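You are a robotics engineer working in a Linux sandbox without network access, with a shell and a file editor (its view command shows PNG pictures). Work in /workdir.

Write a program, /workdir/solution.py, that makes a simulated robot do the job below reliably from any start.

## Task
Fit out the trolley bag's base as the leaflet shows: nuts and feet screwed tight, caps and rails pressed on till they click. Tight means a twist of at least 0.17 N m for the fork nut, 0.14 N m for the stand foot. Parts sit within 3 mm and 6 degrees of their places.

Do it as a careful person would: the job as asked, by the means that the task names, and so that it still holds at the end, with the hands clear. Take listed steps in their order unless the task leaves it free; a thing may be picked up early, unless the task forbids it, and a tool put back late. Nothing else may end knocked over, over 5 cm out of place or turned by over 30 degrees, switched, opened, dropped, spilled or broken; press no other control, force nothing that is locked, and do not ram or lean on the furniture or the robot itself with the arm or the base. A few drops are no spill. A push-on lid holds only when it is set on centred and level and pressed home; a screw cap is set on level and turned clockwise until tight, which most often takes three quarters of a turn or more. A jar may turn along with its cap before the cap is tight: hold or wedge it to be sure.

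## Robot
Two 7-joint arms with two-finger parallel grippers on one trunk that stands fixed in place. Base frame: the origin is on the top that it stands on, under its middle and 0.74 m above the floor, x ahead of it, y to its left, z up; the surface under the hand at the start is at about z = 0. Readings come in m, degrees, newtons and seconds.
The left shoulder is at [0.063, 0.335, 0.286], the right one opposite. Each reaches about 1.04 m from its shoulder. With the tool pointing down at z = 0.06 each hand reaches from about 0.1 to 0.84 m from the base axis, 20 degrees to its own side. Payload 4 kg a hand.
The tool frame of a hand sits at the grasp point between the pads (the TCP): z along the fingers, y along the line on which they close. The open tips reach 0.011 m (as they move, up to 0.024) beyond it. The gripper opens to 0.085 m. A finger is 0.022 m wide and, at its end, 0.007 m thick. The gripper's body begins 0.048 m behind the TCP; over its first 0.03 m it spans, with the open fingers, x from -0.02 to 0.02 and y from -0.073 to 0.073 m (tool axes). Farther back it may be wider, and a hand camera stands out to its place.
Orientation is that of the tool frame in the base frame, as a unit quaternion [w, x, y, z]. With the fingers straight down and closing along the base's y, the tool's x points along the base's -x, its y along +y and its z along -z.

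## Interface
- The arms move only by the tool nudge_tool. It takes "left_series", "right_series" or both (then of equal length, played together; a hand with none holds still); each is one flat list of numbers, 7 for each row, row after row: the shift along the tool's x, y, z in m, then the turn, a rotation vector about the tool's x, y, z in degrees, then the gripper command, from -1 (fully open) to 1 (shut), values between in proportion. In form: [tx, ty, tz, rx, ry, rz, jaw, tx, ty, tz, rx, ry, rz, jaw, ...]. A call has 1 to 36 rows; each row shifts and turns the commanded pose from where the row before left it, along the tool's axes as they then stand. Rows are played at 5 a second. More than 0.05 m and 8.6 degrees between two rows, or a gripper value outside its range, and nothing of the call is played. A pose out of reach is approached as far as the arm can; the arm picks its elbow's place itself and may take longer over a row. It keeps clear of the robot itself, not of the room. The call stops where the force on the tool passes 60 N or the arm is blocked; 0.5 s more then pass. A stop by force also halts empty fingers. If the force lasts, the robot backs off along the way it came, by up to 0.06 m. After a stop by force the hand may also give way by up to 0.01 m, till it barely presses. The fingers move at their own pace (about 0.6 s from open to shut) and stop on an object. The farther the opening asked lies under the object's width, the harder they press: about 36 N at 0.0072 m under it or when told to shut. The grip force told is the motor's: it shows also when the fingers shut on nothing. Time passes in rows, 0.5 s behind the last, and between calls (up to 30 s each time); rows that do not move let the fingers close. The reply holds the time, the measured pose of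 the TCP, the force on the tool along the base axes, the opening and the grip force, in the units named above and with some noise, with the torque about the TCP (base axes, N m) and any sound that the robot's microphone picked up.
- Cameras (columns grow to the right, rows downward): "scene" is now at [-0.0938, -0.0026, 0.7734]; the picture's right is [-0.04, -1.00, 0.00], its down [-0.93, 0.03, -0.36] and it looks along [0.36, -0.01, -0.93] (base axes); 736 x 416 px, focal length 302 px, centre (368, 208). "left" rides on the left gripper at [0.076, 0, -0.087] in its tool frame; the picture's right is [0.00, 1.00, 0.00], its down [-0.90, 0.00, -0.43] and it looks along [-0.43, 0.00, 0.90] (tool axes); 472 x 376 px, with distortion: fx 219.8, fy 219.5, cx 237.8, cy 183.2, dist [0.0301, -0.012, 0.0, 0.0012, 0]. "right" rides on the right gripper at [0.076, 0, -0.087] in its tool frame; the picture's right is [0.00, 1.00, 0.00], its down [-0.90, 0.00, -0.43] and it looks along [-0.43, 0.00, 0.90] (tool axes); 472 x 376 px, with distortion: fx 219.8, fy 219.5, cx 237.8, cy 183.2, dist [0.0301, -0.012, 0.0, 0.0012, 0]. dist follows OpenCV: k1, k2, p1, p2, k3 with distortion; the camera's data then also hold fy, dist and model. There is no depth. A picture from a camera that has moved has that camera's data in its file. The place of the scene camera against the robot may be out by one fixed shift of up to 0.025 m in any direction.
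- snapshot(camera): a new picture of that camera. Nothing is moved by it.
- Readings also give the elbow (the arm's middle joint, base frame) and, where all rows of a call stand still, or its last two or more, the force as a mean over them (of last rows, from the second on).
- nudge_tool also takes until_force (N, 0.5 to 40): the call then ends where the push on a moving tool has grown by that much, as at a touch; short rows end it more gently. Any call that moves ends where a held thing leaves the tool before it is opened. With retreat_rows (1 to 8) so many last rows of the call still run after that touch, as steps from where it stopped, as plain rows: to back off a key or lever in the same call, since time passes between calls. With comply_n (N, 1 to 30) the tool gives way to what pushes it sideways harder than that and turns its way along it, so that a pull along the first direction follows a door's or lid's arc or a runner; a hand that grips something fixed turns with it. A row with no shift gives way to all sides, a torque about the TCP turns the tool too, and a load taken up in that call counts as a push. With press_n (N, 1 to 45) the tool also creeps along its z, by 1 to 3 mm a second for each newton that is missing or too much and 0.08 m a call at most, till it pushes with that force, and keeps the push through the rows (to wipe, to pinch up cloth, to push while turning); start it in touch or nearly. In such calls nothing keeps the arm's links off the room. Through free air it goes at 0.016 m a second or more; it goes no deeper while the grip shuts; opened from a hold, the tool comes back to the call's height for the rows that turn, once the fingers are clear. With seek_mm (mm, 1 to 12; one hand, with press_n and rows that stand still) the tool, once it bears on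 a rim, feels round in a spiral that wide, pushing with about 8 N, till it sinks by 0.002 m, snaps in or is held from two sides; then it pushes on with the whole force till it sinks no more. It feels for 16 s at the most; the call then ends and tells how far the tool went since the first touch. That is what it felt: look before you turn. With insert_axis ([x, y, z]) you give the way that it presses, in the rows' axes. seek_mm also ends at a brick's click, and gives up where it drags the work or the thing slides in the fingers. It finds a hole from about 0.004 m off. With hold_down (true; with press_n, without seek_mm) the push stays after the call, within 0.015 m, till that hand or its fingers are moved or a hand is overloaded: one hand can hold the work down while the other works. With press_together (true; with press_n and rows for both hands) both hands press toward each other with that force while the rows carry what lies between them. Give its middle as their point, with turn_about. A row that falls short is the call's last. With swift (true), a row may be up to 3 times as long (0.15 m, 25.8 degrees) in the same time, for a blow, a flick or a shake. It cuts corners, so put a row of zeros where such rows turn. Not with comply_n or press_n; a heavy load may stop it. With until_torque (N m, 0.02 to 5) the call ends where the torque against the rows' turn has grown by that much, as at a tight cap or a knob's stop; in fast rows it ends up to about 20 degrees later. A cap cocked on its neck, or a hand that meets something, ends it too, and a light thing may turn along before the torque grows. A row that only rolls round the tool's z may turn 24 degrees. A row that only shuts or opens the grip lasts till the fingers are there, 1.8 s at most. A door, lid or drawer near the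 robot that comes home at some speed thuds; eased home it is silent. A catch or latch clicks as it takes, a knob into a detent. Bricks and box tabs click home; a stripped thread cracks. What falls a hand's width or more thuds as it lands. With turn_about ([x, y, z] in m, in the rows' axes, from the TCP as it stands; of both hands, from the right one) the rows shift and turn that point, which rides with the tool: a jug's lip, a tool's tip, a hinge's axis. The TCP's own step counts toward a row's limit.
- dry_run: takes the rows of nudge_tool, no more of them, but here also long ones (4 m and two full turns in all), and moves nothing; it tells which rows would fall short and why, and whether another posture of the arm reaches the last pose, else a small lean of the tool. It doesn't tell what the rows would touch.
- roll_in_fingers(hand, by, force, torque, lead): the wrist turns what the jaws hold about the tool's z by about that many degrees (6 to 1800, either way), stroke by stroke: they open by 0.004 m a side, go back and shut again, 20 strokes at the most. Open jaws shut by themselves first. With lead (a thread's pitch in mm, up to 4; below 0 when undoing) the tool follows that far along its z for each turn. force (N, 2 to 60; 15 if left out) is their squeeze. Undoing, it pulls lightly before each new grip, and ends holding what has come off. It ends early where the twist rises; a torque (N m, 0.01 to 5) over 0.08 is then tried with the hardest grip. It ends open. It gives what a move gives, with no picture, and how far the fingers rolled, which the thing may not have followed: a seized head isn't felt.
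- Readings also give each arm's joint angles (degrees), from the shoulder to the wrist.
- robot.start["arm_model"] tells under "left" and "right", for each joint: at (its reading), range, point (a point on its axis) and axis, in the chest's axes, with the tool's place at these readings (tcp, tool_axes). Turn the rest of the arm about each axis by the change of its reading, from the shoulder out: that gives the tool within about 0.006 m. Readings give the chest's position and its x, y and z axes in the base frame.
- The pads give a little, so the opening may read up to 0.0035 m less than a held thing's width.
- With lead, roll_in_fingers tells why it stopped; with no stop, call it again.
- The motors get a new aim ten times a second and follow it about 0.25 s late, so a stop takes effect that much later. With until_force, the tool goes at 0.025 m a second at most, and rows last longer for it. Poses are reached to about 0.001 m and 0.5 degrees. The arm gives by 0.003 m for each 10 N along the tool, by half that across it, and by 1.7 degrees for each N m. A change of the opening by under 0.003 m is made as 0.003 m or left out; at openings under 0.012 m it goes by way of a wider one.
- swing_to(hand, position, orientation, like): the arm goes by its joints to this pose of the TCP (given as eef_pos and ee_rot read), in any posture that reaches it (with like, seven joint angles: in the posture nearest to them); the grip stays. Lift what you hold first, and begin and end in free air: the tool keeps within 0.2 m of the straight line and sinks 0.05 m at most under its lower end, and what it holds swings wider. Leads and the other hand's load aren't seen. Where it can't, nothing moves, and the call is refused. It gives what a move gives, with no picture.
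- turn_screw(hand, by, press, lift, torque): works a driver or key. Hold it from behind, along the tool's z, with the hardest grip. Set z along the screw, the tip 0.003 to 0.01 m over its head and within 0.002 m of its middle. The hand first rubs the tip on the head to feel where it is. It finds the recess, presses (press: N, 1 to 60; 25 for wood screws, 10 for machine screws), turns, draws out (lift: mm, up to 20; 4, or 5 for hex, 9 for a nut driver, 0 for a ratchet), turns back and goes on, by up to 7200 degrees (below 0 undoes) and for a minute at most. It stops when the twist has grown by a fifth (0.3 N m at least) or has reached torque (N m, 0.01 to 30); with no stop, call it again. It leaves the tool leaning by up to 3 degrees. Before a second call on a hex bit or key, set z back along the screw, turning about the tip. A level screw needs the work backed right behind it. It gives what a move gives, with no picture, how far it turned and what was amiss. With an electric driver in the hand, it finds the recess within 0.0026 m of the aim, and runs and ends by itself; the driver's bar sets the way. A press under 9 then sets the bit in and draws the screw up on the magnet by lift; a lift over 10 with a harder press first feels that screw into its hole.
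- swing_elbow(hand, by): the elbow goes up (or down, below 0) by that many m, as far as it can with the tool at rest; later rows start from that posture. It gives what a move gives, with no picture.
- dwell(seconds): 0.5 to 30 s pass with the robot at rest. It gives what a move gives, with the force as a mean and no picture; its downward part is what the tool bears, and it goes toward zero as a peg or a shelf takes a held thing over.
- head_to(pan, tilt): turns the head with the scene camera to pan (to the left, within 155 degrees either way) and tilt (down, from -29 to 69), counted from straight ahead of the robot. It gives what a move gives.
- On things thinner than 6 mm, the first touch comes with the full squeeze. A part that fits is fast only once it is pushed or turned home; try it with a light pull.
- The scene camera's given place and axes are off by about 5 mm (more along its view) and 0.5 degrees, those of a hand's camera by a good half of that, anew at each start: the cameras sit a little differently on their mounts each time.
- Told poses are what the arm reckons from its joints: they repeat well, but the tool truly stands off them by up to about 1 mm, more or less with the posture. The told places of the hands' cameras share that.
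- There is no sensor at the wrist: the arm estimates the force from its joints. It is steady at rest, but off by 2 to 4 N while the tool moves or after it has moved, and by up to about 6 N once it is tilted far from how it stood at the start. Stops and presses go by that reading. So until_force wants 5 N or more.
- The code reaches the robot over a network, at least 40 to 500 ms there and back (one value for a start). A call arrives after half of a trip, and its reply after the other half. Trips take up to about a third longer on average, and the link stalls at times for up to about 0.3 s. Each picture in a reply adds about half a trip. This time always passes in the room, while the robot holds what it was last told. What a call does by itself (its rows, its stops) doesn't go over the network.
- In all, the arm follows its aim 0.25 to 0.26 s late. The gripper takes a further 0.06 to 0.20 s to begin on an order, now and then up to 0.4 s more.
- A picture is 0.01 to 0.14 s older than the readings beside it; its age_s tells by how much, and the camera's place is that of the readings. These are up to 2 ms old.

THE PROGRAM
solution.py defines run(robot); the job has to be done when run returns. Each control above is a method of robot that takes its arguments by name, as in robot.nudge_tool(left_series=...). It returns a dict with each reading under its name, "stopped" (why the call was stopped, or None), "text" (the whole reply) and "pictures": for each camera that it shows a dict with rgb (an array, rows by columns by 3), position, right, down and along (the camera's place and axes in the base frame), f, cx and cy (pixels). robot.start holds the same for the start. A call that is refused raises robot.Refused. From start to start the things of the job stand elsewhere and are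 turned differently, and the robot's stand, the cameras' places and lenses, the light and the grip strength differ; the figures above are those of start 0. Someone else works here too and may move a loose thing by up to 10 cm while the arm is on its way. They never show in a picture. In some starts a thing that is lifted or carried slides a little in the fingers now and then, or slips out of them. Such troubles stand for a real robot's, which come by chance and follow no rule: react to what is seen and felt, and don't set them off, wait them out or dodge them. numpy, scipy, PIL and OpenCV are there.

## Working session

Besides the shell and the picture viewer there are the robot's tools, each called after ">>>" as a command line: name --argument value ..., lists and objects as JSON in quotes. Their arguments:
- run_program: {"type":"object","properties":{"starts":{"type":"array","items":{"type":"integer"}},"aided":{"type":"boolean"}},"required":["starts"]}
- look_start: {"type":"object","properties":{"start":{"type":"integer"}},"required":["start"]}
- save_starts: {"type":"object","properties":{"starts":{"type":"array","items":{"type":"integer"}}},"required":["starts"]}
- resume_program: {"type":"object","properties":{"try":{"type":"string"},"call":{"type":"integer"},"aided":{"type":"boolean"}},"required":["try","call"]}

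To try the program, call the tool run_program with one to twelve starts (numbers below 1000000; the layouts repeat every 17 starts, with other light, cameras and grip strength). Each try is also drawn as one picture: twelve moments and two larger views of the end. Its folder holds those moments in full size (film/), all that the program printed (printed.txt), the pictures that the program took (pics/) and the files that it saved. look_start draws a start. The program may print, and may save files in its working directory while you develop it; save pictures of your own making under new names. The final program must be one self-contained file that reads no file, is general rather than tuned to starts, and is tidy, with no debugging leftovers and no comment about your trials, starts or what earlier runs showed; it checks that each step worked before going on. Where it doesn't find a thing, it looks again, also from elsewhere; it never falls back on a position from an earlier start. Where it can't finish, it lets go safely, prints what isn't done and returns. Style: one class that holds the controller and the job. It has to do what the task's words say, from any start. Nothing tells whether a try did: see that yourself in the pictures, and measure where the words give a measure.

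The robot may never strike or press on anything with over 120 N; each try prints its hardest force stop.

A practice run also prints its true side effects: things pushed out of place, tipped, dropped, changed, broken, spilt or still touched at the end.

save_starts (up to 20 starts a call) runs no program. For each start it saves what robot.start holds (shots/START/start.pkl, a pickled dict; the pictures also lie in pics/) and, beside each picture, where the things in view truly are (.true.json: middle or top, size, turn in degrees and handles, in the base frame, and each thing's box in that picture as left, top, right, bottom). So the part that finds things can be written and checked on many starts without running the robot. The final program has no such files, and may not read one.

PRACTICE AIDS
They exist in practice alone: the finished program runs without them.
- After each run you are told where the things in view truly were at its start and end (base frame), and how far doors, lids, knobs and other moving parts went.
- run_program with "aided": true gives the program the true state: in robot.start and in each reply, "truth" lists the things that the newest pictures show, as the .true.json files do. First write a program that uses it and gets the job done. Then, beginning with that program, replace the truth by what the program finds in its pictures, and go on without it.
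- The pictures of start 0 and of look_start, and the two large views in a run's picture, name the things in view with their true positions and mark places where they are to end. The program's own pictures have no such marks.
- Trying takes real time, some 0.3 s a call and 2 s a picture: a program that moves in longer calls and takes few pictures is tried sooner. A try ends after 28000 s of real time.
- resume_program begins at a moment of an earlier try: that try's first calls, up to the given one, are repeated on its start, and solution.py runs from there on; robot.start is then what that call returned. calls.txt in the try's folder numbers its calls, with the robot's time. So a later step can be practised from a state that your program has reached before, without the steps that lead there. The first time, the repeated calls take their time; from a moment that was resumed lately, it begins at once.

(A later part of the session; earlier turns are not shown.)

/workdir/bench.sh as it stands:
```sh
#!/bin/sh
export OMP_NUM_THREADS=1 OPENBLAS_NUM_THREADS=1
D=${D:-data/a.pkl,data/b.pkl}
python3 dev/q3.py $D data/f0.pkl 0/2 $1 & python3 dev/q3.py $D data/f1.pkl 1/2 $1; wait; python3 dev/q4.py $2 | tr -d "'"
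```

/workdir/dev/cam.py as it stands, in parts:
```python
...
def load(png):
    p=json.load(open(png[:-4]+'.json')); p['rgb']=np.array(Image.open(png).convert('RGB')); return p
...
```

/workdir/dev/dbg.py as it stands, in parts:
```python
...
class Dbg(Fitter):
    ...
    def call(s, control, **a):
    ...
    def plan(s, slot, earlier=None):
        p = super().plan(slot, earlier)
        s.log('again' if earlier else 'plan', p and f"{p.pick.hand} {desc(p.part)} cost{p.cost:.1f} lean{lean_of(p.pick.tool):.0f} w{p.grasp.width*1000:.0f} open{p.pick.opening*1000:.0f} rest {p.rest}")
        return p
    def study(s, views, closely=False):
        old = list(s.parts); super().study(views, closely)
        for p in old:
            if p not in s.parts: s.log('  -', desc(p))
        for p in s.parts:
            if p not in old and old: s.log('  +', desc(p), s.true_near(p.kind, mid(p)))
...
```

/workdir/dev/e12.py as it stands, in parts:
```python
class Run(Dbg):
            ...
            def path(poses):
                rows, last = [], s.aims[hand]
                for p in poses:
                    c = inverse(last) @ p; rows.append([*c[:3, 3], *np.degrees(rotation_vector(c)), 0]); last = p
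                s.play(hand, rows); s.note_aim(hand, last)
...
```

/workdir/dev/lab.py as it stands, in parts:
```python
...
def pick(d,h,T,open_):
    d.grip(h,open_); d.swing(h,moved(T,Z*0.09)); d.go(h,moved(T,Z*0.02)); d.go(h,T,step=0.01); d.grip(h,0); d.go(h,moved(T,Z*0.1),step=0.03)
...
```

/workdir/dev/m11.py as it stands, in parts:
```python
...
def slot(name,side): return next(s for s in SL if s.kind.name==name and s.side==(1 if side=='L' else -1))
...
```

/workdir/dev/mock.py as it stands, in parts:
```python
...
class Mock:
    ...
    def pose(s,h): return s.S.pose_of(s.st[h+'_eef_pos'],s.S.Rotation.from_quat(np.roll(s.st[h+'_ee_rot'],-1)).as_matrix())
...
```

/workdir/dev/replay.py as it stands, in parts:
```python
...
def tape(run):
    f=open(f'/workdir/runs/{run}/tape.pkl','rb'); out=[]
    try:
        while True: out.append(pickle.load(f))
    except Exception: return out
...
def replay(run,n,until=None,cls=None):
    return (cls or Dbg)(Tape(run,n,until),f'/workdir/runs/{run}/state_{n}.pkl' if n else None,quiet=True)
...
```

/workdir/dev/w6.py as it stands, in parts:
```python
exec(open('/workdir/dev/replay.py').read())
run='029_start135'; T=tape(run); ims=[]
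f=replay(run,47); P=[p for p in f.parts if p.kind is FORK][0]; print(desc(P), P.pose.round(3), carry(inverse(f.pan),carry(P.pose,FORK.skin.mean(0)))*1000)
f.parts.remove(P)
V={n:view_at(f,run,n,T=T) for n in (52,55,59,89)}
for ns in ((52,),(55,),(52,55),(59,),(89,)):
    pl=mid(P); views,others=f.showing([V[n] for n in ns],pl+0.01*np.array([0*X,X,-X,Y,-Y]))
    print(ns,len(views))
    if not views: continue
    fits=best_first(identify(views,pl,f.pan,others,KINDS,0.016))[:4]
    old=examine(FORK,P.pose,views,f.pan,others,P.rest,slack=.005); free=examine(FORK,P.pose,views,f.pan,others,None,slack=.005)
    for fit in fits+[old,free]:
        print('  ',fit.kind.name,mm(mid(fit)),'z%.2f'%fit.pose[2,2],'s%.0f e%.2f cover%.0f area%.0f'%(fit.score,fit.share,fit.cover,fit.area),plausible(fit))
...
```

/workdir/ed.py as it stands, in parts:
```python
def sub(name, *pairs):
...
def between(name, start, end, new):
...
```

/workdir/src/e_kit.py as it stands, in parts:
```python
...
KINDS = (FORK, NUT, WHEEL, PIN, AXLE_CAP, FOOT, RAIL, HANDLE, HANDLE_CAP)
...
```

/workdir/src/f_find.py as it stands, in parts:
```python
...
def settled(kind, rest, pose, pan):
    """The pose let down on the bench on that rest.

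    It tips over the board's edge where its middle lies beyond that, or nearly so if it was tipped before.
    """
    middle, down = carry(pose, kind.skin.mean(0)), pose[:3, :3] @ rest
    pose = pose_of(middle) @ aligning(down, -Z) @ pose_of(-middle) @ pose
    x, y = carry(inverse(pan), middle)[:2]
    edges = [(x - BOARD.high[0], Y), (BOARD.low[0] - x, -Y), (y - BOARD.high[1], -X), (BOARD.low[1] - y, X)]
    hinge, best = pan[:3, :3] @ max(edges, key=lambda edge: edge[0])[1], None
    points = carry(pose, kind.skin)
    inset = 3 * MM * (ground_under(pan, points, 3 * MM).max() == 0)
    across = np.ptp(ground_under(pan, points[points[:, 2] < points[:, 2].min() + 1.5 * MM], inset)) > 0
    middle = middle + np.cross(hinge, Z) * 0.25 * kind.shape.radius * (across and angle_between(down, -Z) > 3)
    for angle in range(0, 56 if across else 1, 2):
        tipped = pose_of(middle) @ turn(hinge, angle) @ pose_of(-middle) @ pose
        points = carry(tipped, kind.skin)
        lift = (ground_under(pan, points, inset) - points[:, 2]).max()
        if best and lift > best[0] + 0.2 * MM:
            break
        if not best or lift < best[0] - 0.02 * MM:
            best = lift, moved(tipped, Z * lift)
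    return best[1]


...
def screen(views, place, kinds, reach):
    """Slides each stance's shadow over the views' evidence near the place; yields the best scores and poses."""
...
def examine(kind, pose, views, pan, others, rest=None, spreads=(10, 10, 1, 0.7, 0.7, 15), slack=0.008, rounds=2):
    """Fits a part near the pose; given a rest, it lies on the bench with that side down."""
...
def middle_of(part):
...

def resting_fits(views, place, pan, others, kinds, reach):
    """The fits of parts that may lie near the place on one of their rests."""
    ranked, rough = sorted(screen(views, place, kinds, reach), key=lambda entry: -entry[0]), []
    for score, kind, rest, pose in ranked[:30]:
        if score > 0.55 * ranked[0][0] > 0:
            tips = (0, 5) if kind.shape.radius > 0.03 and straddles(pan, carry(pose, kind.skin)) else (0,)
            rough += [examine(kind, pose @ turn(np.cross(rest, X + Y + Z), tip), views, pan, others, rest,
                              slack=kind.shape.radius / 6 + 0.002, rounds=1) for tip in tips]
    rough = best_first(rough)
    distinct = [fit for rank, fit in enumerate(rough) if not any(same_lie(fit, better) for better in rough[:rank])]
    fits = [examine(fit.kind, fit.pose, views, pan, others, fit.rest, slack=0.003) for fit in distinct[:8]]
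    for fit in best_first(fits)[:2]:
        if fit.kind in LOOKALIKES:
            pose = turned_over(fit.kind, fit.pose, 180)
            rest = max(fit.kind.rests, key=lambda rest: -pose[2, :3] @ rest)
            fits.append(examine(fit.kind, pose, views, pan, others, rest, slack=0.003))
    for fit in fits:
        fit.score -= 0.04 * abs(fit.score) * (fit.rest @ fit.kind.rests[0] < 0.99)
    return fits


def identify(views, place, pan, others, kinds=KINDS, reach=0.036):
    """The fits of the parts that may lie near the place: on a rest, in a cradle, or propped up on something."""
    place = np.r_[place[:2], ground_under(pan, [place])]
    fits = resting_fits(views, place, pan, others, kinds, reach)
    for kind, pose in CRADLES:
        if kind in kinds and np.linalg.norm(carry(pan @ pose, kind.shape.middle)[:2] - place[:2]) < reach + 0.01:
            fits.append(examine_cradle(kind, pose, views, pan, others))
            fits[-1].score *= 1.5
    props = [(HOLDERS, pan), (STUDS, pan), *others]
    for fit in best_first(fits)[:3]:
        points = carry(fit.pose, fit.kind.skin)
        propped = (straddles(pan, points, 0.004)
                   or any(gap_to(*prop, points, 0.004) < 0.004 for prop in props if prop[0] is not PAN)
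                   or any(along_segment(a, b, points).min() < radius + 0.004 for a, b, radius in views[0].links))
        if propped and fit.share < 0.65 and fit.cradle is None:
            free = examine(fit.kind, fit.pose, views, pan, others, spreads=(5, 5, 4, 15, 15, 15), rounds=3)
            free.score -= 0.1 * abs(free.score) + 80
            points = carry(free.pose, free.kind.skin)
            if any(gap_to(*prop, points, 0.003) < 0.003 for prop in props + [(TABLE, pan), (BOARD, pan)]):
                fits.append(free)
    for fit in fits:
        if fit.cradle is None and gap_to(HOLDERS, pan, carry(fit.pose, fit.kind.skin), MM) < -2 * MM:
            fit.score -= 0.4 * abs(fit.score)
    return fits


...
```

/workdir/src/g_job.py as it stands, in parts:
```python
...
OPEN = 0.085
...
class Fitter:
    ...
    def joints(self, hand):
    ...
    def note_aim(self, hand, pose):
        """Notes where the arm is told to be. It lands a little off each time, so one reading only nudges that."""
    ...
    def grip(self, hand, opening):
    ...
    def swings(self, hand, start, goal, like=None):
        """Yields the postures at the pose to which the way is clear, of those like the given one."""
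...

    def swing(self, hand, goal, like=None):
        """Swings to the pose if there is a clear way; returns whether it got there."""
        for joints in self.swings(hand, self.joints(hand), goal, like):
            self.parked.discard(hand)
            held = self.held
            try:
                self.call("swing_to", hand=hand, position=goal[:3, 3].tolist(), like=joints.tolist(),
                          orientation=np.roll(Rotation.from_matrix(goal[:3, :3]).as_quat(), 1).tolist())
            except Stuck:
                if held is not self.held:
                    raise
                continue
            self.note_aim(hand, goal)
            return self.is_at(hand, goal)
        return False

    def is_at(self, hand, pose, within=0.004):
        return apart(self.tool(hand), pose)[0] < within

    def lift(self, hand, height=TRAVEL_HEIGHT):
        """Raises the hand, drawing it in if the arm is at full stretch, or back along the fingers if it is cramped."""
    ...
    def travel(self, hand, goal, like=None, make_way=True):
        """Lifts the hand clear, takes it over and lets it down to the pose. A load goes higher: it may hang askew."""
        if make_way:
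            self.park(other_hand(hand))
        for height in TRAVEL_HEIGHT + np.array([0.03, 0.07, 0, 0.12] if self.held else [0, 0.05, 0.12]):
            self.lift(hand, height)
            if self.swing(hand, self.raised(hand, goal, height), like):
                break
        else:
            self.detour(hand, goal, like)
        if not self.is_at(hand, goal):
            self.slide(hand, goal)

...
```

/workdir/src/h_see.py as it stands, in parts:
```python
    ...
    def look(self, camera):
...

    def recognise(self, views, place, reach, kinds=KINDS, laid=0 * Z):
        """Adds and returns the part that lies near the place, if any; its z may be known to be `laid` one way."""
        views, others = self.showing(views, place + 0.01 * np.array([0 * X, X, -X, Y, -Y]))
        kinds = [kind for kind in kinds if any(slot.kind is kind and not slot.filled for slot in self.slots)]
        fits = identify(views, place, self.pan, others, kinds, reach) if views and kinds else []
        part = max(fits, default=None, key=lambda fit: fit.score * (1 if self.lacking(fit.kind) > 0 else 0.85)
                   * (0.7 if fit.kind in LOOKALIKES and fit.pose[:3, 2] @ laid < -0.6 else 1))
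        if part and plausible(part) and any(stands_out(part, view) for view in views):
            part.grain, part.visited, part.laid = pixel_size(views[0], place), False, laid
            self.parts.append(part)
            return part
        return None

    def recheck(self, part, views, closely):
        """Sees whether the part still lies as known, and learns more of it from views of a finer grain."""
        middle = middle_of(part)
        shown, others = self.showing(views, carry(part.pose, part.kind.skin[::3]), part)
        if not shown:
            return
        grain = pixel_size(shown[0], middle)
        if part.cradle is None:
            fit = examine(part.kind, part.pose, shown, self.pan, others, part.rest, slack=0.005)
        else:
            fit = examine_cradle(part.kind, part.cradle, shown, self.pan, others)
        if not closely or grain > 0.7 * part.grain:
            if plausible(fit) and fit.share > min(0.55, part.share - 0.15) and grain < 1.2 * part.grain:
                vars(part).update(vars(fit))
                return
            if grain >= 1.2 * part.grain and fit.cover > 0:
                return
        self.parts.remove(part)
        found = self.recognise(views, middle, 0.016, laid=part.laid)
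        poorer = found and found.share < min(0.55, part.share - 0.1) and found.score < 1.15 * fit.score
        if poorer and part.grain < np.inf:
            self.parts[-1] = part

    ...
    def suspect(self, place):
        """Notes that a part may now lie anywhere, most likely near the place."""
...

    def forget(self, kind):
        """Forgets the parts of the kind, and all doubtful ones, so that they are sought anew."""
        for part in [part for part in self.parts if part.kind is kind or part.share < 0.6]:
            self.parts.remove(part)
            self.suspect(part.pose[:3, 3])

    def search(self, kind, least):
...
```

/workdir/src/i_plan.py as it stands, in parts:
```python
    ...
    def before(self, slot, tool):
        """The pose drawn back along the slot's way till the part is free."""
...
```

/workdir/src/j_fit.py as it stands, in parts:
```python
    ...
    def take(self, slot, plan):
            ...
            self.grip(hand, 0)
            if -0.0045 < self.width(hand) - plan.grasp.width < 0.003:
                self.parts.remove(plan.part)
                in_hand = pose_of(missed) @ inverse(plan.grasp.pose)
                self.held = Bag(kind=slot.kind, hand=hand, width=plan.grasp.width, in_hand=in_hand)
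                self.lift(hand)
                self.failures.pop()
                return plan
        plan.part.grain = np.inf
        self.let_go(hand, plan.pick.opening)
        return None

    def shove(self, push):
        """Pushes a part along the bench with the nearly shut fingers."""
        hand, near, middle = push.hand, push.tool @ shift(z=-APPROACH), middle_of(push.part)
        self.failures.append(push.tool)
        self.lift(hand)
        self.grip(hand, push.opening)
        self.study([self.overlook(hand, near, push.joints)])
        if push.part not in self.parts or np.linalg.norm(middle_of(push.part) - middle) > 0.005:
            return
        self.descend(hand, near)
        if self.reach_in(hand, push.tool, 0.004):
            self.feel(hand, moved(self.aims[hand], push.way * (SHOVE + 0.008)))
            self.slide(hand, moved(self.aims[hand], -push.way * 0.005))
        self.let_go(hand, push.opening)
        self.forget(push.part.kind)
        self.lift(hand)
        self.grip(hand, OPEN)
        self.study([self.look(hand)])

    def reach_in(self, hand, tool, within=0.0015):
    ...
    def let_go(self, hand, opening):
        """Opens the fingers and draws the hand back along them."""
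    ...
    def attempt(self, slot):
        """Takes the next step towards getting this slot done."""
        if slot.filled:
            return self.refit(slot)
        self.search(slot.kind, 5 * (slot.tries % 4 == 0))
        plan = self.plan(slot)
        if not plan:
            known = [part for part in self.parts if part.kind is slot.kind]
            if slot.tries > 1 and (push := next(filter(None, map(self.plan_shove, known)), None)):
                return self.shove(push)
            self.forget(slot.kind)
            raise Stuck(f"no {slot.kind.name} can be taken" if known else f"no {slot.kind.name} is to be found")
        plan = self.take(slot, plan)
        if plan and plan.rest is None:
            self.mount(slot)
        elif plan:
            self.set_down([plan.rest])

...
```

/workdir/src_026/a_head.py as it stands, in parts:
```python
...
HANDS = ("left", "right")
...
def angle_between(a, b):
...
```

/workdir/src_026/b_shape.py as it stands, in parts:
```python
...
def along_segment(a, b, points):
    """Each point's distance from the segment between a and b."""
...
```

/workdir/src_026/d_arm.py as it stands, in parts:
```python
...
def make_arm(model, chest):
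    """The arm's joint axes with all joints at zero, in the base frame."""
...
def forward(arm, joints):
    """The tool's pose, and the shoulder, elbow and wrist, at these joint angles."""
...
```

View /workdir/runs/029_start124/film.png

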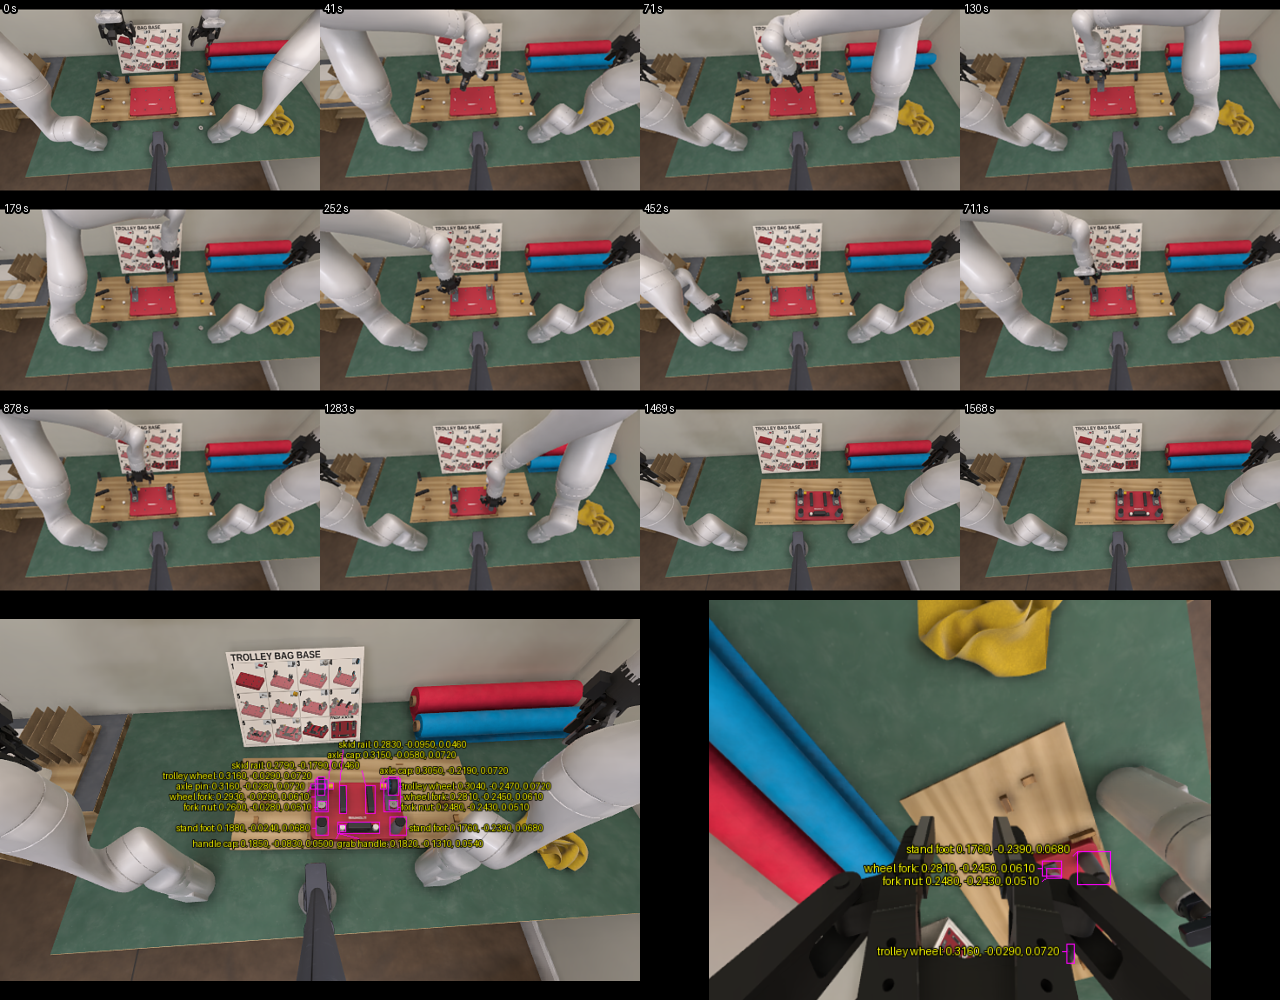

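```bash
cd /workdir && cat src/d_arm.py && cat > dev/x3.py <<'EOF'
exec(open('/workdir/dev/replay.py').read())
rows=[]
for run in sorted(os.path.basename(p) for p in glob.glob('/workdir/runs/029_*')):
    T=tape(run); st=pickle.load(open(f'/workdir/runs/{run}/start.pkl','rb'))
    arms={h:make_arm(st['arm_model'][h],st['chest position']) for h in HANDS}
    for n,nm,k,r in T:
        if isinstance(r,str):
            if nm=='swing_to': 
                h=k['hand']; j0=np.array(st[h+'_joint angles']); j1=np.array(k['like'])
                P=np.array([forward(arms[h],j)[0][:3,3] for j in np.linspace(j0,j1,30)])
                print('refused',run,n,'dev%.0f'%(1000*along_segment(P[0],P[-1],P).max()),'sink%.0f'%(1000*(min(P[0,2],P[-1,2])-P[:,2].min())),r[:100])
            continue
        if nm=='swing_to':
            h=k['hand']; j0=np.array(st[h+'_joint angles']); j1=np.array(r[h+'_joint angles'])
            P=np.array([forward(arms[h],j)[0][:3,3] for j in np.linspace(j0,j1,30)])
            rows.append((along_segment(P[0],P[-1],P).max(), min(P[0,2],P[-1,2])-P[:,2].min(), np.abs(j1-j0).max(), r['time_s']-st['time_s'], np.linalg.norm(np.diff(P,axis=0),axis=1).sum(), np.abs(j1-np.array(k['like'])).max(), min(P[0,2],P[-1,2]), int(run[-3:]), n))
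        st.update({a:b for a,b in r.items()})
R=np.array(rows); np.save('/workdir/data/swings.npy',R)
print(len(R),'dev>0.2',(R[:,0]>0.2).sum(),'dev>0.15',(R[:,0]>0.15).sum(),'sink>.05',(R[:,1]>0.05).sum(),'sink>.03',(R[:,1]>0.03).sum())
np.set_printoptions(suppress=True,linewidth=160,precision=3)
print(R[np.argsort(-R[:,0])][:60])
EOF
python3 dev/x3.py 2>&1 | cut -c1-200
```

```text
# ---------------------------------------------------------------- the arms

def other_hand(hand):
    return HANDS[hand == "left"]


def make_arm(model, chest):
    """The arm's joint axes with all joints at zero, in the base frame."""
    undo, axes, points = pose_of(chest), [], []
    for at, point, axis in zip(model["at"], np.array(model["point"]), np.array(model["axis"])):
        axes.append(undo[:3, :3] @ unit(axis))
        points.append(carry(undo, point))
        undo = undo @ pose_of(point) @ turn(axis, -at) @ pose_of(-point)
    axes, points = np.array(axes), np.array(points)
    tool = undo @ pose_of(model["tcp"], np.array(model["tool_axes"]).T)
    return Bag(axes=axes, points=points, tool=tool, signs=np.sign(axes.sum(1)), limits=np.array(model["range"]),
               shoulder=np.r_[points[0, :2], points[1, 2]], upper=points[3, 2] - points[1, 2],
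               fore=points[5, 2] - points[3, 2], wrist=tool[2, 3] - points[5, 2])


def forward(arm, joints):
    """The tool's pose, and the shoulder, elbow and wrist, at these joint angles."""
    pose, places = np.eye(4), []
    for angle, point, axis in zip(np.radians(joints), arm.points, arm.axes):
        places.append(pose[:3, :3] @ point + pose[:3, 3])
        spin = rotation(axis * angle)
        pose = pose @ pose_of(point - spin @ point, spin)
    return pose @ arm.tool, np.array(places)[1::2]


def postures(arm, tool, swivels):
    """Joint angles that reach the pose, with the elbow swung from straight up by each of the swivels."""
    line = tool[:3, 3] - arm.wrist * tool[:3, 2] - arm.shoulder
    span = np.linalg.norm(line)
    if not 0.2 < span < arm.upper + arm.fore - 0.01:
        return np.zeros((0, 7))
    along = (span ** 2 + arm.upper ** 2 - arm.fore ** 2) / (2 * span)
    side = unit(np.cross(line, Z) + 1e-9)
    swivels = np.radians(swivels)[:, None]
    upper = line / span * along + math.sqrt(arm.upper ** 2 - along ** 2) * (
        np.cos(swivels) * np.cross(side, line / span) + np.sin(swivels) * side)
    found = []
    for lean in (1, -1):
        q1 = np.arctan2(lean * upper[:, 1], lean * upper[:, 0])
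        q2 = lean * np.arccos(upper[:, 2] / arm.upper)
        frame = Rotation.from_euler("ZY", np.c_[q1, q2])
        fore = frame.inv().apply(line - upper)
        q3, q4 = np.arctan2(fore[:, 1], fore[:, 0]), np.arccos(fore[:, 2] / arm.fore)
        rest = (frame * Rotation.from_euler("ZY", np.c_[q3, q4])).inv().as_matrix() @ tool[:3, :3] @ arm.tool[:3, :3].T
        for bend in (1, -1):
            found.append(np.c_[q1, q2, q3, q4, np.arctan2(bend * rest[:, 1, 2], bend * rest[:, 0, 2]),
                               bend * np.arccos(rest[:, 2, 2].clip(-1, 1)),
                               np.arctan2(bend * rest[:, 2, 1], -bend * rest[:, 2, 0])])
    return np.degrees(np.vstack(found)) * arm.signs


def tip_reach(width):
    """How far the finger tips reach beyond the TCP at this opening."""
    return (math.sqrt(57.5 ** 2 - (width / MM / 2 - 5.7) ** 2) - 33) * MM


@functools.lru_cache(None)
def hand_model(millimetres):
    """The hand at this opening in the tool frame: the pieces that its camera sees, and points all over it."""
    def both_sides(half, outline):
        return [np.array([(x, side * y, z) for x in (-half, half) for y, z in outline]) * MM for side in (1, -1)]

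    gap, tip = millimetres / 2, tip_reach(millimetres * MM) / MM
    knuckle = 60 + 15 * millimetres / 85
    fingers = (both_sides(11, [(gap, tip), (gap + 7.3, tip), (gap, tip - 38), (gap + 7.3, tip - 38)])
               + both_sides(8, [(gap + 7, tip - 4), (gap + 14, tip - 12), (gap + 16, tip - 45), (gap + 2, tip - 45)]))
    links = (both_sides(14, [(gap + 10, tip - 42), (gap + 31, tip - 45), (knuckle, -67), (knuckle - 8, -92), (30, -80)])
             + both_sides(19.5, [(gap, tip - 43), (gap + 15, tip - 43), (22, -66), (5, -62)]))
    palm = [box(-16, 16, -20, 20, -80, -48), lathe([(38, -170), (38, -72), (25, -60)], sides=12)]
    fittings = [box(30, 97, -15, 15, -118, -84), box(-55, -28, -22, 22, -118, -84), box(0, 80, -44, 44, -168, -140)]
    return Bag(shape=make_shape(fingers + links + palm, spacing=100), fingers=skin(fingers, 4),
               body=skin(links + palm + fittings, 12))


refused 029_start123 155 dev176 sink7 it found no way there; nothing moved
refused 029_start123 155 dev178 sink16 it found no way there; nothing moved
refused 029_start123 155 dev170 sink1 it found no way there; nothing moved
refused 029_start169 645 dev17 sink0 it found no way there; nothing moved
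876 dev>0.2 62 dev>0.15 102 sink>.05 2 sink>.03 9
[[  0.362   0.    115.6     6.5     1.322   0.68    0.147 125.    611.   ]
 [  0.336   0.    122.2     7.      1.233   0.6     0.146 124.    497.   ]
 [  0.336   0.    122.4     6.9     1.232   7.6     0.146 124.    499.   ]
 [  0.332   0.    114.3     7.2     1.222   0.749   0.197 169.    508.   ]
 [  0.328   0.    119.7     6.6     1.218   5.1     0.144 122.    353.   ]
 [  0.325   0.    130.4     6.7     1.156   0.5     0.148 186.    556.   ]
 [  0.324   0.    130.3     6.6     1.154   0.617   0.147 169.    635.   ]
 [  0.323   0.    123.8     8.7     1.203   0.417   0.146 121.    319.   ]
 [  0.311   0.    114.1     6.7     1.176   2.9     0.147 119.    379.   ]
 [  0.308   0.003 147.8     7.7     1.046   1.3     0.256 169.     86.   ]
 [  0.308   0.    119.6     6.4     1.151  10.6     0.15  123.    392.   ]
 [  0.304   0.    135.4     7.4     1.088   0.9     0.147 126.    406.   ]
 [  0.298   0.    117.4     7.2     1.134   1.9     0.146 126.    509.   ]
 [  0.297   0.     95.1     6.      1.161   9.076   0.157 118.     62.   ]
 [  0.297   0.    118.5     7.1     1.127   8.6     0.15  122.    519.   ]
 [  0.294   0.    139.9     7.6     1.065   1.      0.147 120.    347.   ]
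 [  0.294   0.     94.7     5.3     1.128   8.939   0.145 123.     61.   ]
 [  0.291   0.     89.5     4.8     1.122   6.443   0.148 123.    145.   ]
 [  0.288   0.    133.8     7.7     1.044   0.346   0.146 125.    423.   ]
 [  0.287   0.    131.5     8.2     1.059   3.6     0.146 123.    683.   ]
 [  0.286   0.     81.5     5.      1.14    5.363   0.151 135.    335.   ]
 [  0.281   0.    127.4     6.8     1.065   0.477   0.155 125.    138.   ]
 [  0.276   0.    120.9     6.6     1.032   0.475   0.154 169.    681.   ]
 [  0.276   0.    121.2     6.3     1.032   0.32    0.153 186.    602.   ]
 [  0.276   0.    115.6     6.3     1.075   0.805   0.188 122.     16.   ]
 [  0.273   0.    118.      6.4     1.049   9.4     0.148 123.    682.   ]
 [  0.27    0.    119.7     6.2     1.026   0.246   0.146 124.    369.   ]
 [  0.267   0.    137.6     7.7     0.946   7.1     0.137 135.    344.   ]
 [  0.257   0.    118.6     6.1     1.008   0.8     0.188 123.     16.   ]
 [  0.257   0.    115.5     6.5     0.999  11.8     0.149 124.    554.   ]
 [  0.257   0.    112.4     6.      0.996   7.4     0.147 186.    456.   ]
 [  0.255   0.    110.1     6.1     0.991  12.1     0.15  169.    533.   ]
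 [  0.25    0.     96.6     5.1     1.035   9.066   0.156 169.     68.   ]
 [  0.245   0.    107.1     5.9     0.997   7.9     0.146 169.    402.   ]
 [  0.245   0.    122.3     6.4     0.926   1.2     0.146 169.    534.   ]
 [  0.245   0.    106.1     6.2     0.965   9.2     0.257 121.    513.   ]
 [  0.241   0.    112.4     7.      0.965   7.9     0.15  122.    565.   ]
 [  0.238   0.     90.4     5.2     1.011   0.369   0.256 118.    261.   ]
 [  0.235   0.    105.1     6.8     1.03    3.338   0.271 118.    284.   ]
 [  0.232   0.    107.1     5.8     0.955   8.6     0.145 169.     50.   ]
 [  0.231   0.    190.3    10.5     0.965   6.2     0.146 119.     95.   ]
 [  0.231   0.    104.8     5.7     0.955   7.8     0.146 135.     50.   ]
 [  0.231   0.    105.2     5.7     0.96    7.6     0.15  123.    614.   ]
 [  0.229   0.    104.      6.1     0.954   7.4     0.148 123.    118.   ]
 [  0.226   0.    118.8     6.2     0.875   0.748   0.146 186.    457.   ]
 [  0.221   0.    104.2     5.6     0.947   1.      0.146 124.    531.   ]
 [  0.221   0.    111.4     5.8     0.916   0.311   0.15  123.    567.   ]
 [  0.212   0.    109.9     6.1     0.851  13.5     0.137 169.    634.   ]
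 [  0.212   0.    111.2     6.3     0.85   13.1     0.138 186.    555.   ]
 [  0.211   0.    124.4     6.1     0.863   0.7     0.188 169.     16.   ]
 [  0.211   0.    115.3     6.4     0.863   0.1     0.189 118.     16.   ]
 [  0.211   0.    114.2     6.2     0.863   0.308   0.189 186.     16.   ]
 [  0.211   0.    117.7     6.      0.863   1.      0.189 135.     16.   ]
 [  0.21    0.    107.2     5.6     0.962   1.5     0.267 121.    481.   ]
 [  0.209   0.    103.3     6.1     0.884   8.2     0.147 125.    137.   ]
 [  0.203   0.    102.6     5.6     0.871   7.3     0.149 120.    421.   ]
 [  0.203   0.    191.2    10.6     0.879  12.5     0.146 124.     50.   ]
 [  0.202   0.    102.6     5.8     0.87    7.7     0.15  119.    499.   ]
 [  0.202   0.     99.1     5.9     0.878   9.3     0.145 125.     50.   ]
 [  0.202   0.    103.4     5.6     0.87    6.1     0.149 121.    438.   ]]
```

```bash
cd /workdir && cp -r src src_029 && grep -n "def along_segment" -A6 src/*.py && cat > /tmp/e1.py <<'EOF'
from ed import *
sub('d', '''def tip_reach(width):''', '''def stopovers(arm, start, end):
    """Postures between the two that keep each leg of a swing nearly straight; else the robot takes a way of its own."""
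    way = np.array([forward(arm, joints)[0][:3, 3] for joints in np.linspace(start, end, 11)])
    if along_segment(way[0], way[-1], way).max() < 0.15 and way[:, 2].min() > way[[0, -1], 2].min() - 0.03:
        return []
    middle = (start + end) / 2
    return [*stopovers(arm, start, middle), middle, *stopovers(arm, middle, end)]


def tip_reach(width):''')
between('g', '    def swing(self, hand, goal, like=None):', '    def is_at(self', '''    def swing_leg(self, hand, goal, like):
        """Has the robot swing to the pose; returns whether it got there."""
        self.parked.discard(hand)
        held = self.held
        try:
            self.call("swing_to", hand=hand, position=goal[:3, 3].tolist(), like=like.tolist(),
                      orientation=np.roll(Rotation.from_matrix(goal[:3, :3]).as_quat(), 1).tolist())
        except Stuck:
            if held is not self.held:
                raise
            return False
        self.note_aim(hand, goal)
        return self.is_at(hand, goal)

    def swing(self, hand, goal, like=None):
        """Swings to the pose if there is a clear way; returns whether it got there."""
        arm, start = self.arms[hand], self.joints(hand)
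        for end in self.swings(hand, start, goal, like):
            legs = [(forward(arm, joints)[0], joints) for joints in stopovers(arm, start, end)] + [(goal, end)]
            if all(self.swing_leg(hand, *leg) for leg in legs):
                return True
            if np.abs(self.joints(hand) - start).max() > 2:
                break
        return False

''')
sub('g', '''        """Lifts the hand clear, takes it over and lets it down to the pose. A load goes higher: it may hang askew."""''',
 '''        """Lifts the hand clear, with room to spare since a swing may sink, takes it over and lets it down to the pose."""''',
 '''np.array([0.03, 0.07, 0, 0.12] if self.held else [0, 0.05, 0.12])''', '''np.array([0.03, 0.07, 0, 0.12])''')
sub('g', '''        """Lifts the hand clear, with room to spare since a swing may sink, takes it over and lets it down to the pose."""''',
 '''        """Lifts the hand well clear, since a swing may sink, takes it over and lets it down to the pose."""''')
sub('f', '''    It tips over the board's edge where its middle lies beyond that, or nearly so if it was tipped before.''',
 '''    It tips over the board's edge where its middle lies beyond that; near the balance it stays tipped or flat as it was.''',
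 '''    middle = middle + np.cross(hinge, Z) * 0.25 * kind.shape.radius * (across and angle_between(down, -Z) > 3)''',
 '''    middle = middle + np.cross(hinge, Z) * kind.shape.radius * (0.25 if angle_between(down, -Z) > 3 else -0.15)''',
 '''def resting_fits(views, place, pan, others, kinds, reach):
    """The fits of parts that may lie near the place on one of their rests."""
    ranked, rough = sorted(screen(views, place, kinds, reach), key=lambda entry: -entry[0]), []
''', '''def resting_fits(views, place, pan, others, kinds, reach, former):
    """The fits of parts that may lie near the place on one of their rests, the former one among them."""
    ranked, rough = sorted(screen(views, place, kinds, reach), key=lambda entry: -entry[0]), []
    if former and former.rest is not None and former.kind in kinds:
        rough.append(examine(former.kind, former.pose, views, pan, others, former.rest, slack=0.005, rounds=1))
''', '''def identify(views, place, pan, others, kinds=KINDS, reach=0.036):''', '''def identify(views, place, pan, others, kinds=KINDS, reach=0.036, former=None):''',
 '''    fits = resting_fits(views, place, pan, others, kinds, reach)''', '''    fits = resting_fits(views, place, pan, others, kinds, reach, former)''')
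sub('h', '''    def recognise(self, views, place, reach, kinds=KINDS, laid=0 * Z):
        """Adds and returns the part that lies near the place, if any; its z may be known to be `laid` one way."""
''', '''    def recognise(self, views, place, reach, kinds=KINDS, former=None):
        """Adds and returns the part that lies near the place, if any. Its z may be known to have been laid one way."""
        laid = former.laid if former else 0 * Z
''', '''others, kinds, reach) if views and kinds else []''', '''others, kinds, reach, former) if views and kinds else []''',
 '''self.recognise(views, middle, 0.016, laid=part.laid)''', '''self.recognise(views, middle, 0.016, former=part)''',
 '''    def forget(self, kind):
        """Forgets the parts of the kind, and all doubtful ones, so that they are sought anew."""
        for part in [part for part in self.parts if part.kind is kind or part.share < 0.6]:
            self.parts.remove(part)
            self.suspect(part.pose[:3, 3])
''', '''    def forget(self, parts):
        """Forgets the parts, so that they are sought anew."""
        for part in parts:
            self.parts.remove(part)
            self.suspect(part.pose[:3, 3])

    def look_again(self, hand, place):
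        """Forgets the parts round the place, which the hand may have moved or missed, and looks what lies there."""
        self.forget([part for part in self.parts if np.linalg.norm(middle_of(part) - place) < 0.06])
        self.lift(hand)
        self.grip(hand, OPEN)
        self.study([self.look(hand)])
''')
sub('j', '''        plan.part.grain = np.inf
        self.let_go(hand, plan.pick.opening)
        return None
''', '''        self.let_go(hand, plan.pick.opening)
        self.look_again(hand, middle_of(plan.part))
        return None
''', '''        self.forget(push.part.kind)
        self.lift(hand)
        self.grip(hand, OPEN)
        self.study([self.look(hand)])
''', '''        self.look_again(hand, middle)
''', '''            self.forget(slot.kind)
''', '''            self.forget([part for part in self.parts if part in known or part.share < 0.6])
''')
EOF
python3 /tmp/e1.py && cat dev/dbg.py && export OMP_NUM_THREADS=1 OPENBLAS_NUM_THREADS=1 && python3 dev/w6.py
```

```text
src/b_shape.py:105:def along_segment(a, b, points):
src/b_shape.py-106-    """Each point's distance from the segment between a and b."""
src/b_shape.py-107-    share = np.clip((points - a) @ (b - a) / ((b - a) @ (b - a)), 0, 1)
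src/b_shape.py-108-    return np.linalg.norm(points - a - share[:, None] * (b - a), axis=1)
src/b_shape.py-109-
src/b_shape.py-110-


# ================================================================ debugging layer
import pickle, time, traceback, sys, os
np.set_printoptions(precision=2, suppress=True, linewidth=200)
cv2.setNumThreads(1)
NAME = {k.name: k for k in KINDS}; NAME['trolley wheel'] = WHEEL
def mm(v): return (np.asarray(v) * 1000).round(1)
def mid(p): return carry(p.pose, p.kind.shape.middle)
def desc(p): return f"{p.kind.name}{(mid(p)*1000).round().astype(int)}z{p.pose[2,2]:.2f} s{getattr(p,'score',0):.0f} e{p.share:.2f} g{p.grain*1000:.1f}"
def sname(s): return s.kind.name + ' ' + 'LR'[s.side < 0]
class Pick(pickle.Pickler):
    def persistent_id(s, o):
        if isinstance(o, Bag):
            for k in KINDS:
                if o is k: return ('kind', k.name)
            return ('bag', id(o), vars(o)) if False else None
        return None
    def reducer_override(s, o):
        if isinstance(o, Bag): return dict, (), None, None, iter([('__bag__', 1)] + list(vars(o).items()))
        return NotImplemented
class Unpick(pickle.Unpickler):
    def persistent_load(s, pid): return NAME[pid[1]]
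def rebag(o, memo):
    if id(o) in memo: return memo[id(o)]
    if isinstance(o, dict):
        if '__bag__' in o:
            b = memo[id(o)] = Bag()
            for k, v in o.items():
                if k != '__bag__': setattr(b, k, rebag(v, memo))
            return b
        return {k: rebag(v, memo) for k, v in o.items()}
    if isinstance(o, list): return [rebag(v, memo) for v in o]
    return o
def load_state(path): return rebag(Unpick(open(path, 'rb')).load(), {})
class Dbg(Fitter):
    SKIP = ('posts', 'robot', 'out', 'tape', 'truth', 'quiet')
    def __init__(s, robot, state=None, quiet=False):
        s.quiet = quiet; s.out = sys.stdout if quiet else open('log.txt', 'w', buffering=1); s.tape = None if quiet else open('tape.pkl', 'wb'); s.truth = []
        if state:
            vars(s).update(load_state(state)); s.robot = robot
            s.state.update({k: v for k, v in robot.start.items() if k != 'pictures'})
            s.survey = lambda: None
            vars(s).setdefault('posts', [(POST, shift(*p[:2])) for p in (Z, *(a.shoulder for a in s.arms.values()))]); vars(s).setdefault('room', s.pan); vars(s).setdefault('bumps', 0)
            for p in s.parts: vars(p).setdefault('laid', 0 * Z)
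            if not hasattr(s, 'aims'): s.aims = {h: s.tool(h) for h in HANDS}
        else:
            s.n = 0; super().__init__(robot)
            if s.tape: pickle.dump(robot.start, open('start.pkl', 'wb'))
    def dump(s):
        if s.quiet: return
        d = {k: v for k, v in vars(s).items() if k not in s.SKIP and not callable(v)}
        d['state'] = {k: v for k, v in s.state.items() if k != 'pictures'}
        Pick(open(f'state_{s.n}.pkl', 'wb')).dump(d)
    def log(s, *a): print(f"   [{s.n}]", *[f'{x:.4f}' if isinstance(x, float) else x for x in a], file=s.out)
    def call(s, control, **a):
        robot = s.robot
        class Tap:
            Refused = robot.Refused
            def __getattr__(_, name):
                def go(**k):
                    t0 = s.state['time_s']
                    try: r = getattr(robot, name)(**k)
                    except robot.Refused as e:
                        s.log('REFUSED', name, str(e)[:200])
                        if s.tape: pickle.dump((s.n, name, k, str(e)), s.tape); s.tape.flush()
                        raise
                    s.n += 1; s.note(name, k, r, t0); return r
                return go
        s.robot = Tap()
        try: return super().call(control, **a)
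        finally: s.robot = robot
    def note(s, name, k, r, t0):
        if s.tape:
            pics = {c: {**p, 'rgb': cv2.imencode('.png', np.asarray(p['rgb']))[1]} for c, p in r.get('pictures', {}).items()}
            pickle.dump((s.n, name, k, {**r, 'pictures': pics}), s.tape); s.tape.flush()
        if 'truth' in r: s.truth = r['truth']
        h = k.get('hand') or ('left' if 'left_series' in k else 'right' if 'right_series' in k else None)
        extra = {a: b for a, b in k.items() if a not in ('hand', 'left_series', 'right_series', 'position', 'orientation', 'like')}
        line = f"{s.n} t{r.get('time_s', 0):.0f} {name} {extra or ''}"
        if h and h + '_eef_pos' in r:
            T = pose_of(r[h + '_eef_pos'], Rotation.from_quat(np.roll(r[h + '_ee_rot'], -1)).as_matrix())
            line += f" {h[0]}{mm(T[:3,3])} l{lean_of(T):.0f} y{heading(T[:3,1]):.0f} w{r[h+'_gripper_width']*1000:.1f} F{np.round(r[h+'_force']).astype(int)}"
            if name == 'swing_to': line += f" dq{np.abs(np.array(r[h+'_joint angles'])-s.joints(h)).max():.0f} off{np.abs(np.array(r[h+'_joint angles'])-k['like']).max():.0f}"
        if s.held and 'truth' in r and h == s.held.hand and h + '_eef_pos' in r:
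            c = [t for t in s.truth if NAME.get(t['name']) is s.held.kind]; p = carry(T @ s.held.in_hand, s.held.kind.shape.middle)
            if c: t = min(c, key=lambda t: np.linalg.norm(t['centre'] - p)); line += f" H{mm((t['centre'] - p) @ T[:3,:3])}t{t['tilt']}"
        line += ''.join(' ' + l.upper() for l in r.get('text', '').split('\n') if l.startswith('heard'))
        if r.get('stopped'): line += ' STOP ' + r['stopped'].replace('the force on the tool changed by as much as was asked', 'touch')[:170]
        if name == 'roll_in_fingers': line += ' // ' + ' '.join(l for l in r['text'].split('\n') if 'roll' in l)[:200]
        print(line, file=s.out)
    def true_near(s, kind, p):
        c = [t for t in s.truth if NAME.get(t['name']) is kind]
        if not c: return ''
        t = min(c, key=lambda t: np.linalg.norm(t['centre'] - p))
        return f"true-est {mm(t['centre'] - p)} yaw{t['yaw']} tilt{t['tilt']}"
    def survey(s):
        super().survey(); s.log('PAN', mm(s.pan[:3, 3]), heading(s.pan[:3, 0]), 'cpu', time.process_time())
        for p in s.parts: s.log('  part', desc(p))
    def attempt(s, slot):
        slot.tries -= 1; s.dump(); slot.tries += 1
        print(f"=== [{s.n}] t{s.state['time_s']:.0f} cpu{time.process_time():.0f} {sname(slot)} try {slot.tries}", file=s.out)
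        super().attempt(slot)
    def plan(s, slot, earlier=None):
        p = super().plan(slot, earlier)
        s.log('again' if earlier else 'plan', p and f"{p.pick.hand} {desc(p.part)} cost{p.cost:.1f} lean{lean_of(p.pick.tool):.0f} w{p.grasp.width*1000:.0f} open{p.pick.opening*1000:.0f} rest {p.rest}")
        return p
    def study(s, views, closely=False):
        old = list(s.parts); super().study(views, closely)
        for p in old:
            if p not in s.parts: s.log('  -', desc(p))
        for p in s.parts:
            if p not in old and old: s.log('  +', desc(p), s.true_near(p.kind, mid(p)))
    def shove(s, push):
        s.log('SHOVE', desc(push.part), push.way, push.cost); super().shove(push)
    def take(s, slot, plan):
        ok = super().take(slot, plan); s.log('take', bool(ok)); return ok
    def sight_held(s, view, grounded=False, flips=()):
        h = s.held; old = h.in_hand; ok = super().sight_held(view, grounded, flips); p = h.in_hand
        s.log('  held' if apart(old, p)[0] < .002 and apart(old, p)[1] < 2.5 else '  SLID', mm(twist_between(old, p)[:3]), np.degrees(twist_between(old, p)[3:]), s.true_near(h.kind, carry(s.tool(h.hand) @ p, h.kind.shape.middle))); return ok
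    def sight_pan(s, slot, views):
        old = s.pan; p = super().sight_pan(slot, views)
        s.log('  pan', mm(p[:3, 3]), np.degrees(rotation_vector(p))); return p
    def confirm(s, slot, *a):
        super().confirm(slot, *a); s.log('DONE' if slot.done else 'NOT DONE', sname(slot), s.true_near(slot.kind, carry(s.pan @ slot.pose, slot.kind.shape.middle)))
def guarded(f, job):
    try: job()
    except Exception: f.log(traceback.format_exc()); print(traceback.format_exc()[-120:])
    f.log('END cpu', time.process_time()); print(f"t{f.state['time_s']:.0f} cpu{time.process_time():.0f}")
wheel fork[453 344  32]z1.00 s4062 e0.66 g1.5 [[-0.07  1.   -0.    0.45]
 [-1.   -0.07 -0.    0.34]
 [-0.    0.    1.    0.01]
 [ 0.    0.    0.    1.  ]] [212.62 262.13 -13.42]
52 t0 snapshot {'camera': 'left'}
55 t0 snapshot {'camera': 'left'}
59 t0 snapshot {'camera': 'left'}
89 t0 snapshot {'camera': 'left'}
(52,) 1
   wheel fork [451.7 343.6  32.7] z1.00 s3627 e0.69 cover2564 area2734 True
   stand foot [446.6 357.6  26.2] z0.03 s1847 e0.55 cover1825 area1862 True
   stand foot [444.9 358.1  24.2] z-0.05 s1668 e0.50 cover1716 area1875 True
   stand foot [446.1 359.3  20.3] z-0.06 s1668 e0.60 cover1733 area1887 True
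   wheel fork [451.7 343.6  32.7] z1.00 s3631 e0.69 cover2565 area2733 True
   wheel fork [451.6 343.6  32.9] z1.00 s3606 e0.69 cover2542 area2757 True
(55,) 0
(52, 55) 1
   wheel fork [451.7 343.6  32.7] z1.00 s3627 e0.69 cover2564 area2734 True
   stand foot [446.6 357.6  26.2] z0.03 s1847 e0.55 cover1825 area1862 True
   stand foot [444.9 358.1  24.2] z-0.05 s1668 e0.50 cover1716 area1875 True
   stand foot [446.1 359.3  20.3] z-0.06 s1668 e0.60 cover1733 area1887 True
   wheel fork [451.7 343.6  32.7] z1.00 s3631 e0.69 cover2565 area2733 True
   wheel fork [451.6 343.6  32.9] z1.00 s3606 e0.69 cover2542 area2757 True
(59,) 1
   wheel fork [452.  343.3  32.1] z1.00 s5339 e0.69 cover3865 area4059 True
   wheel fork [447.8 342.3  32.7] z1.00 s2398 e0.33 cover3173 area4596 False
   wheel fork [447.7 341.6  31.8] z1.00 s2103 e0.33 cover3173 area4582 False
   stand foot [448.  333.3  23.9] z-0.05 s1884 e0.27 cover2638 area2746 False
   wheel fork [452.  343.3  32.1] z1.00 s5338 e0.69 cover3865 area4059 True
   wheel fork [452.  343.3  32.2] z1.00 s5356 e0.69 cover3865 area4058 True
(89,) 1
   wheel fork [451.3 342.9  32.7] z1.00 s6444 e0.80 cover4207 area4501 True
   wheel fork [451.3 341.   22. ] z-0.67 s2336 e0.31 cover3212 area3718 False
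   wheel fork [451.2 340.4  21.7] z-0.65 s2143 e0.33 cover3157 area3621 False
   wheel fork [449.6 346.3  29.6] z-0.98 s1954 e0.28 cover2775 area5341 False
   wheel fork [451.3 342.9  32.7] z1.00 s6445 e0.80 cover4207 area4498 True
   wheel fork [451.4 342.9  32.8] z1.00 s6444 e0.80 cover4205 area4511 True
```

```bash
cd /workdir && python3 - <<'EOF'
from ed import *
sub('b','((b - a) @ (b - a)), 0, 1)','((b - a) @ (b - a) + 1e-12), 0, 1)')
EOF
cat dev/q3.py | head -60; cat dev/q4.py | head -40; cp data/f0.pkl data/f0_old.pkl; cp data/f1.pkl data/f1_old.pkl; python3 dev/q4.py | tr -d "'" | tail -25
```

```text
"""q3.py data out part/parts: all final fits of each sample"""
exec(open('/workdir/dev/replay.py').read())
def unpack(s):
    V=[]
    for d in s['views']:
        v=Bag(**d); v.image=cv2.imdecode(v.image,-1).astype(np.float32); v.solids=[(hand_model(w).shape,t) for w,t in v.hands]; (lambda v,p: read_colours(v,p,p))(v,s['pan']); V.append(v)
    f=Fitter.__new__(Fitter); f.pan=s['pan']; f.parts=[Bag(kind=NAME[k],pose=p) for k,p in s['things']]; f.slots=[]
    return f,V
def wide(views,place,pan,others,kinds,reach):
    place=np.r_[place[:2],ground_under(pan,[place])]
    ranked=sorted(screen(views,place,kinds,reach),key=lambda e:-e[0])
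    rough=[examine(kind,pose,views,pan,others,rest,slack=kind.shape.radius/6+.002,rounds=1) for score,kind,rest,pose in ranked[:30] if score>.55*ranked[0][0]>0]
    for r,e in zip(rough,ranked): r.screen=e[0]/ranked[0][0]
    rough.sort(key=lambda f:-f.score); out=[]
    for k,r in enumerate(rough):
        if any(o.kind is r.kind and min(apart(o.start,r.pose@t)[1] for t in r.kind.twins)<15 and apart(o.start,r.pose)[0]<.003 for o in out): continue
        fit=examine(r.kind,r.pose,views,pan,others,r.rest,slack=.003); fit.start=r.pose; fit.rank=k; fit.rough=r.score/rough[0].score; fit.screen=r.screen; out.append(fit)
        if len(out)>=14: break
    return out
if __name__=='__main__':
    exec(os.environ.get('X',''))
    i,k=map(int,sys.argv[3].split('/')); out=[]
    S=[s for d in sys.argv[1].split(',') for s in pickle.load(open(d,'rb'))]
    for j,s in list(enumerate(S))[i::k]:
        f,V=unpack(s); c=np.array(s['truth']['centre']); rng=np.random.default_rng(j); place=c+np.r_[rng.normal(0,.003,2),0]
        shown,others=f.showing(V,place+0.01*np.array([0*X,X,-X,Y,-Y]))
        if not shown or (len(sys.argv)>4 and not any(a in s['key'][0] for a in sys.argv[4].split(','))): continue
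        fits=identify(shown,place,f.pan,others,KINDS,.016)
        out.append(dict(j=j,run=s['run'],n=s['n'],key=s['key'],truth=s['truth'],nv=len(shown),grain=[pixel_size(v,c) for v in shown],
            fits=[dict(kind=t.kind.name,pose=t.pose,mid=mid(t),rest=t.rest,default=t.rest is None or t.rest@t.kind.rests[0]>.99,**{a:getattr(t,a,0) for a in('cover','area','agreed','length','share','score','rank','cradle')}) for t in fits]))
    pickle.dump(out,open(sys.argv[2],'wb'))
import pickle,numpy as np,collections,sys,glob
R=[r for f in sorted(glob.glob('/workdir/data/f[0-9]*.pkl')) for r in pickle.load(open(f,'rb'))]
def tilt(t): return np.degrees(np.arccos(np.clip(t['pose'][2,2],-1,1)))
def good(r,t):
    T=r['truth']; return t['kind'] in T['name'] and abs(tilt(t)-T['tilt'])<14 and np.linalg.norm(t['mid']-T['centre'])<.0045
def d(t): return f"{t['kind'][-6:]} t{tilt(t):.0f} c{t['cover']:.0f}/{t['area']:.0f} e{t['share']:.2f} L{t['length']:.0f} r{t['rank']}"
def ev(score,show=False):
    bad=collections.Counter(); none=0
    for r in R:
        if not r['fits']: continue
        b=max(r['fits'],key=lambda t:score(t,r)); G=[t for t in r['fits'] if good(r,t)]
        if not good(r,b):
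            if G: bad[r['key']]+=1
            else: none+=1
            if show: print(r['j'],r['run'],r['n'],r['key'],r['truth']['tilt'],r['nv'],np.round(np.array(r['grain'])*1000,1),'GOT',d(b),f"{np.linalg.norm(b['mid']-r['truth']['centre'])*1000:.0f}mm",'TRUE',G and d(max(G,key=lambda t:score(t,r))))
    return sum(bad.values()),none,dict(bad)
if __name__=='__main__':
    print(len(R),ev(lambda t,r:t['score'],len(sys.argv)>1))
    M=[]
    for r in R:
        G=[t['score'] for t in r['fits'] if good(r,t)]; B=[t['score'] for t in r['fits'] if not(t['kind'] in r['truth']['name'] and abs(tilt(t)-r['truth']['tilt'])<25)]
        if G and B: M.append((max(G)-max(B))/max(G))
    print('margins',np.percentile(M,[2,5,10,25,50]).round(2))
714 (30, 30, {(fork nut, up): 2, (axle pin, side): 4, (fork nut, flip): 12, (skid rail, side): 2, (skid rail, flip): 2, (fork nut, side): 6, (axle cap, side): 2})
margins [-0.1   0.04  0.09  0.16  0.28]
```

```bash
cd /workdir && time ./bench.sh 2>&1 | tail -25
```

```text
680 (18, 20, {(fork nut, side): 4, (fork nut, tilt): 1, (fork nut, up): 1, (axle pin, side): 2, (fork nut, flip): 6, (skid rail, side): 1, (skid rail, flip): 1, (axle cap, side): 2})
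margins [0.   0.06 0.1  0.17 0.26]
real	2m6.285s
user	4m9.056s
sys	0m0.788s
```

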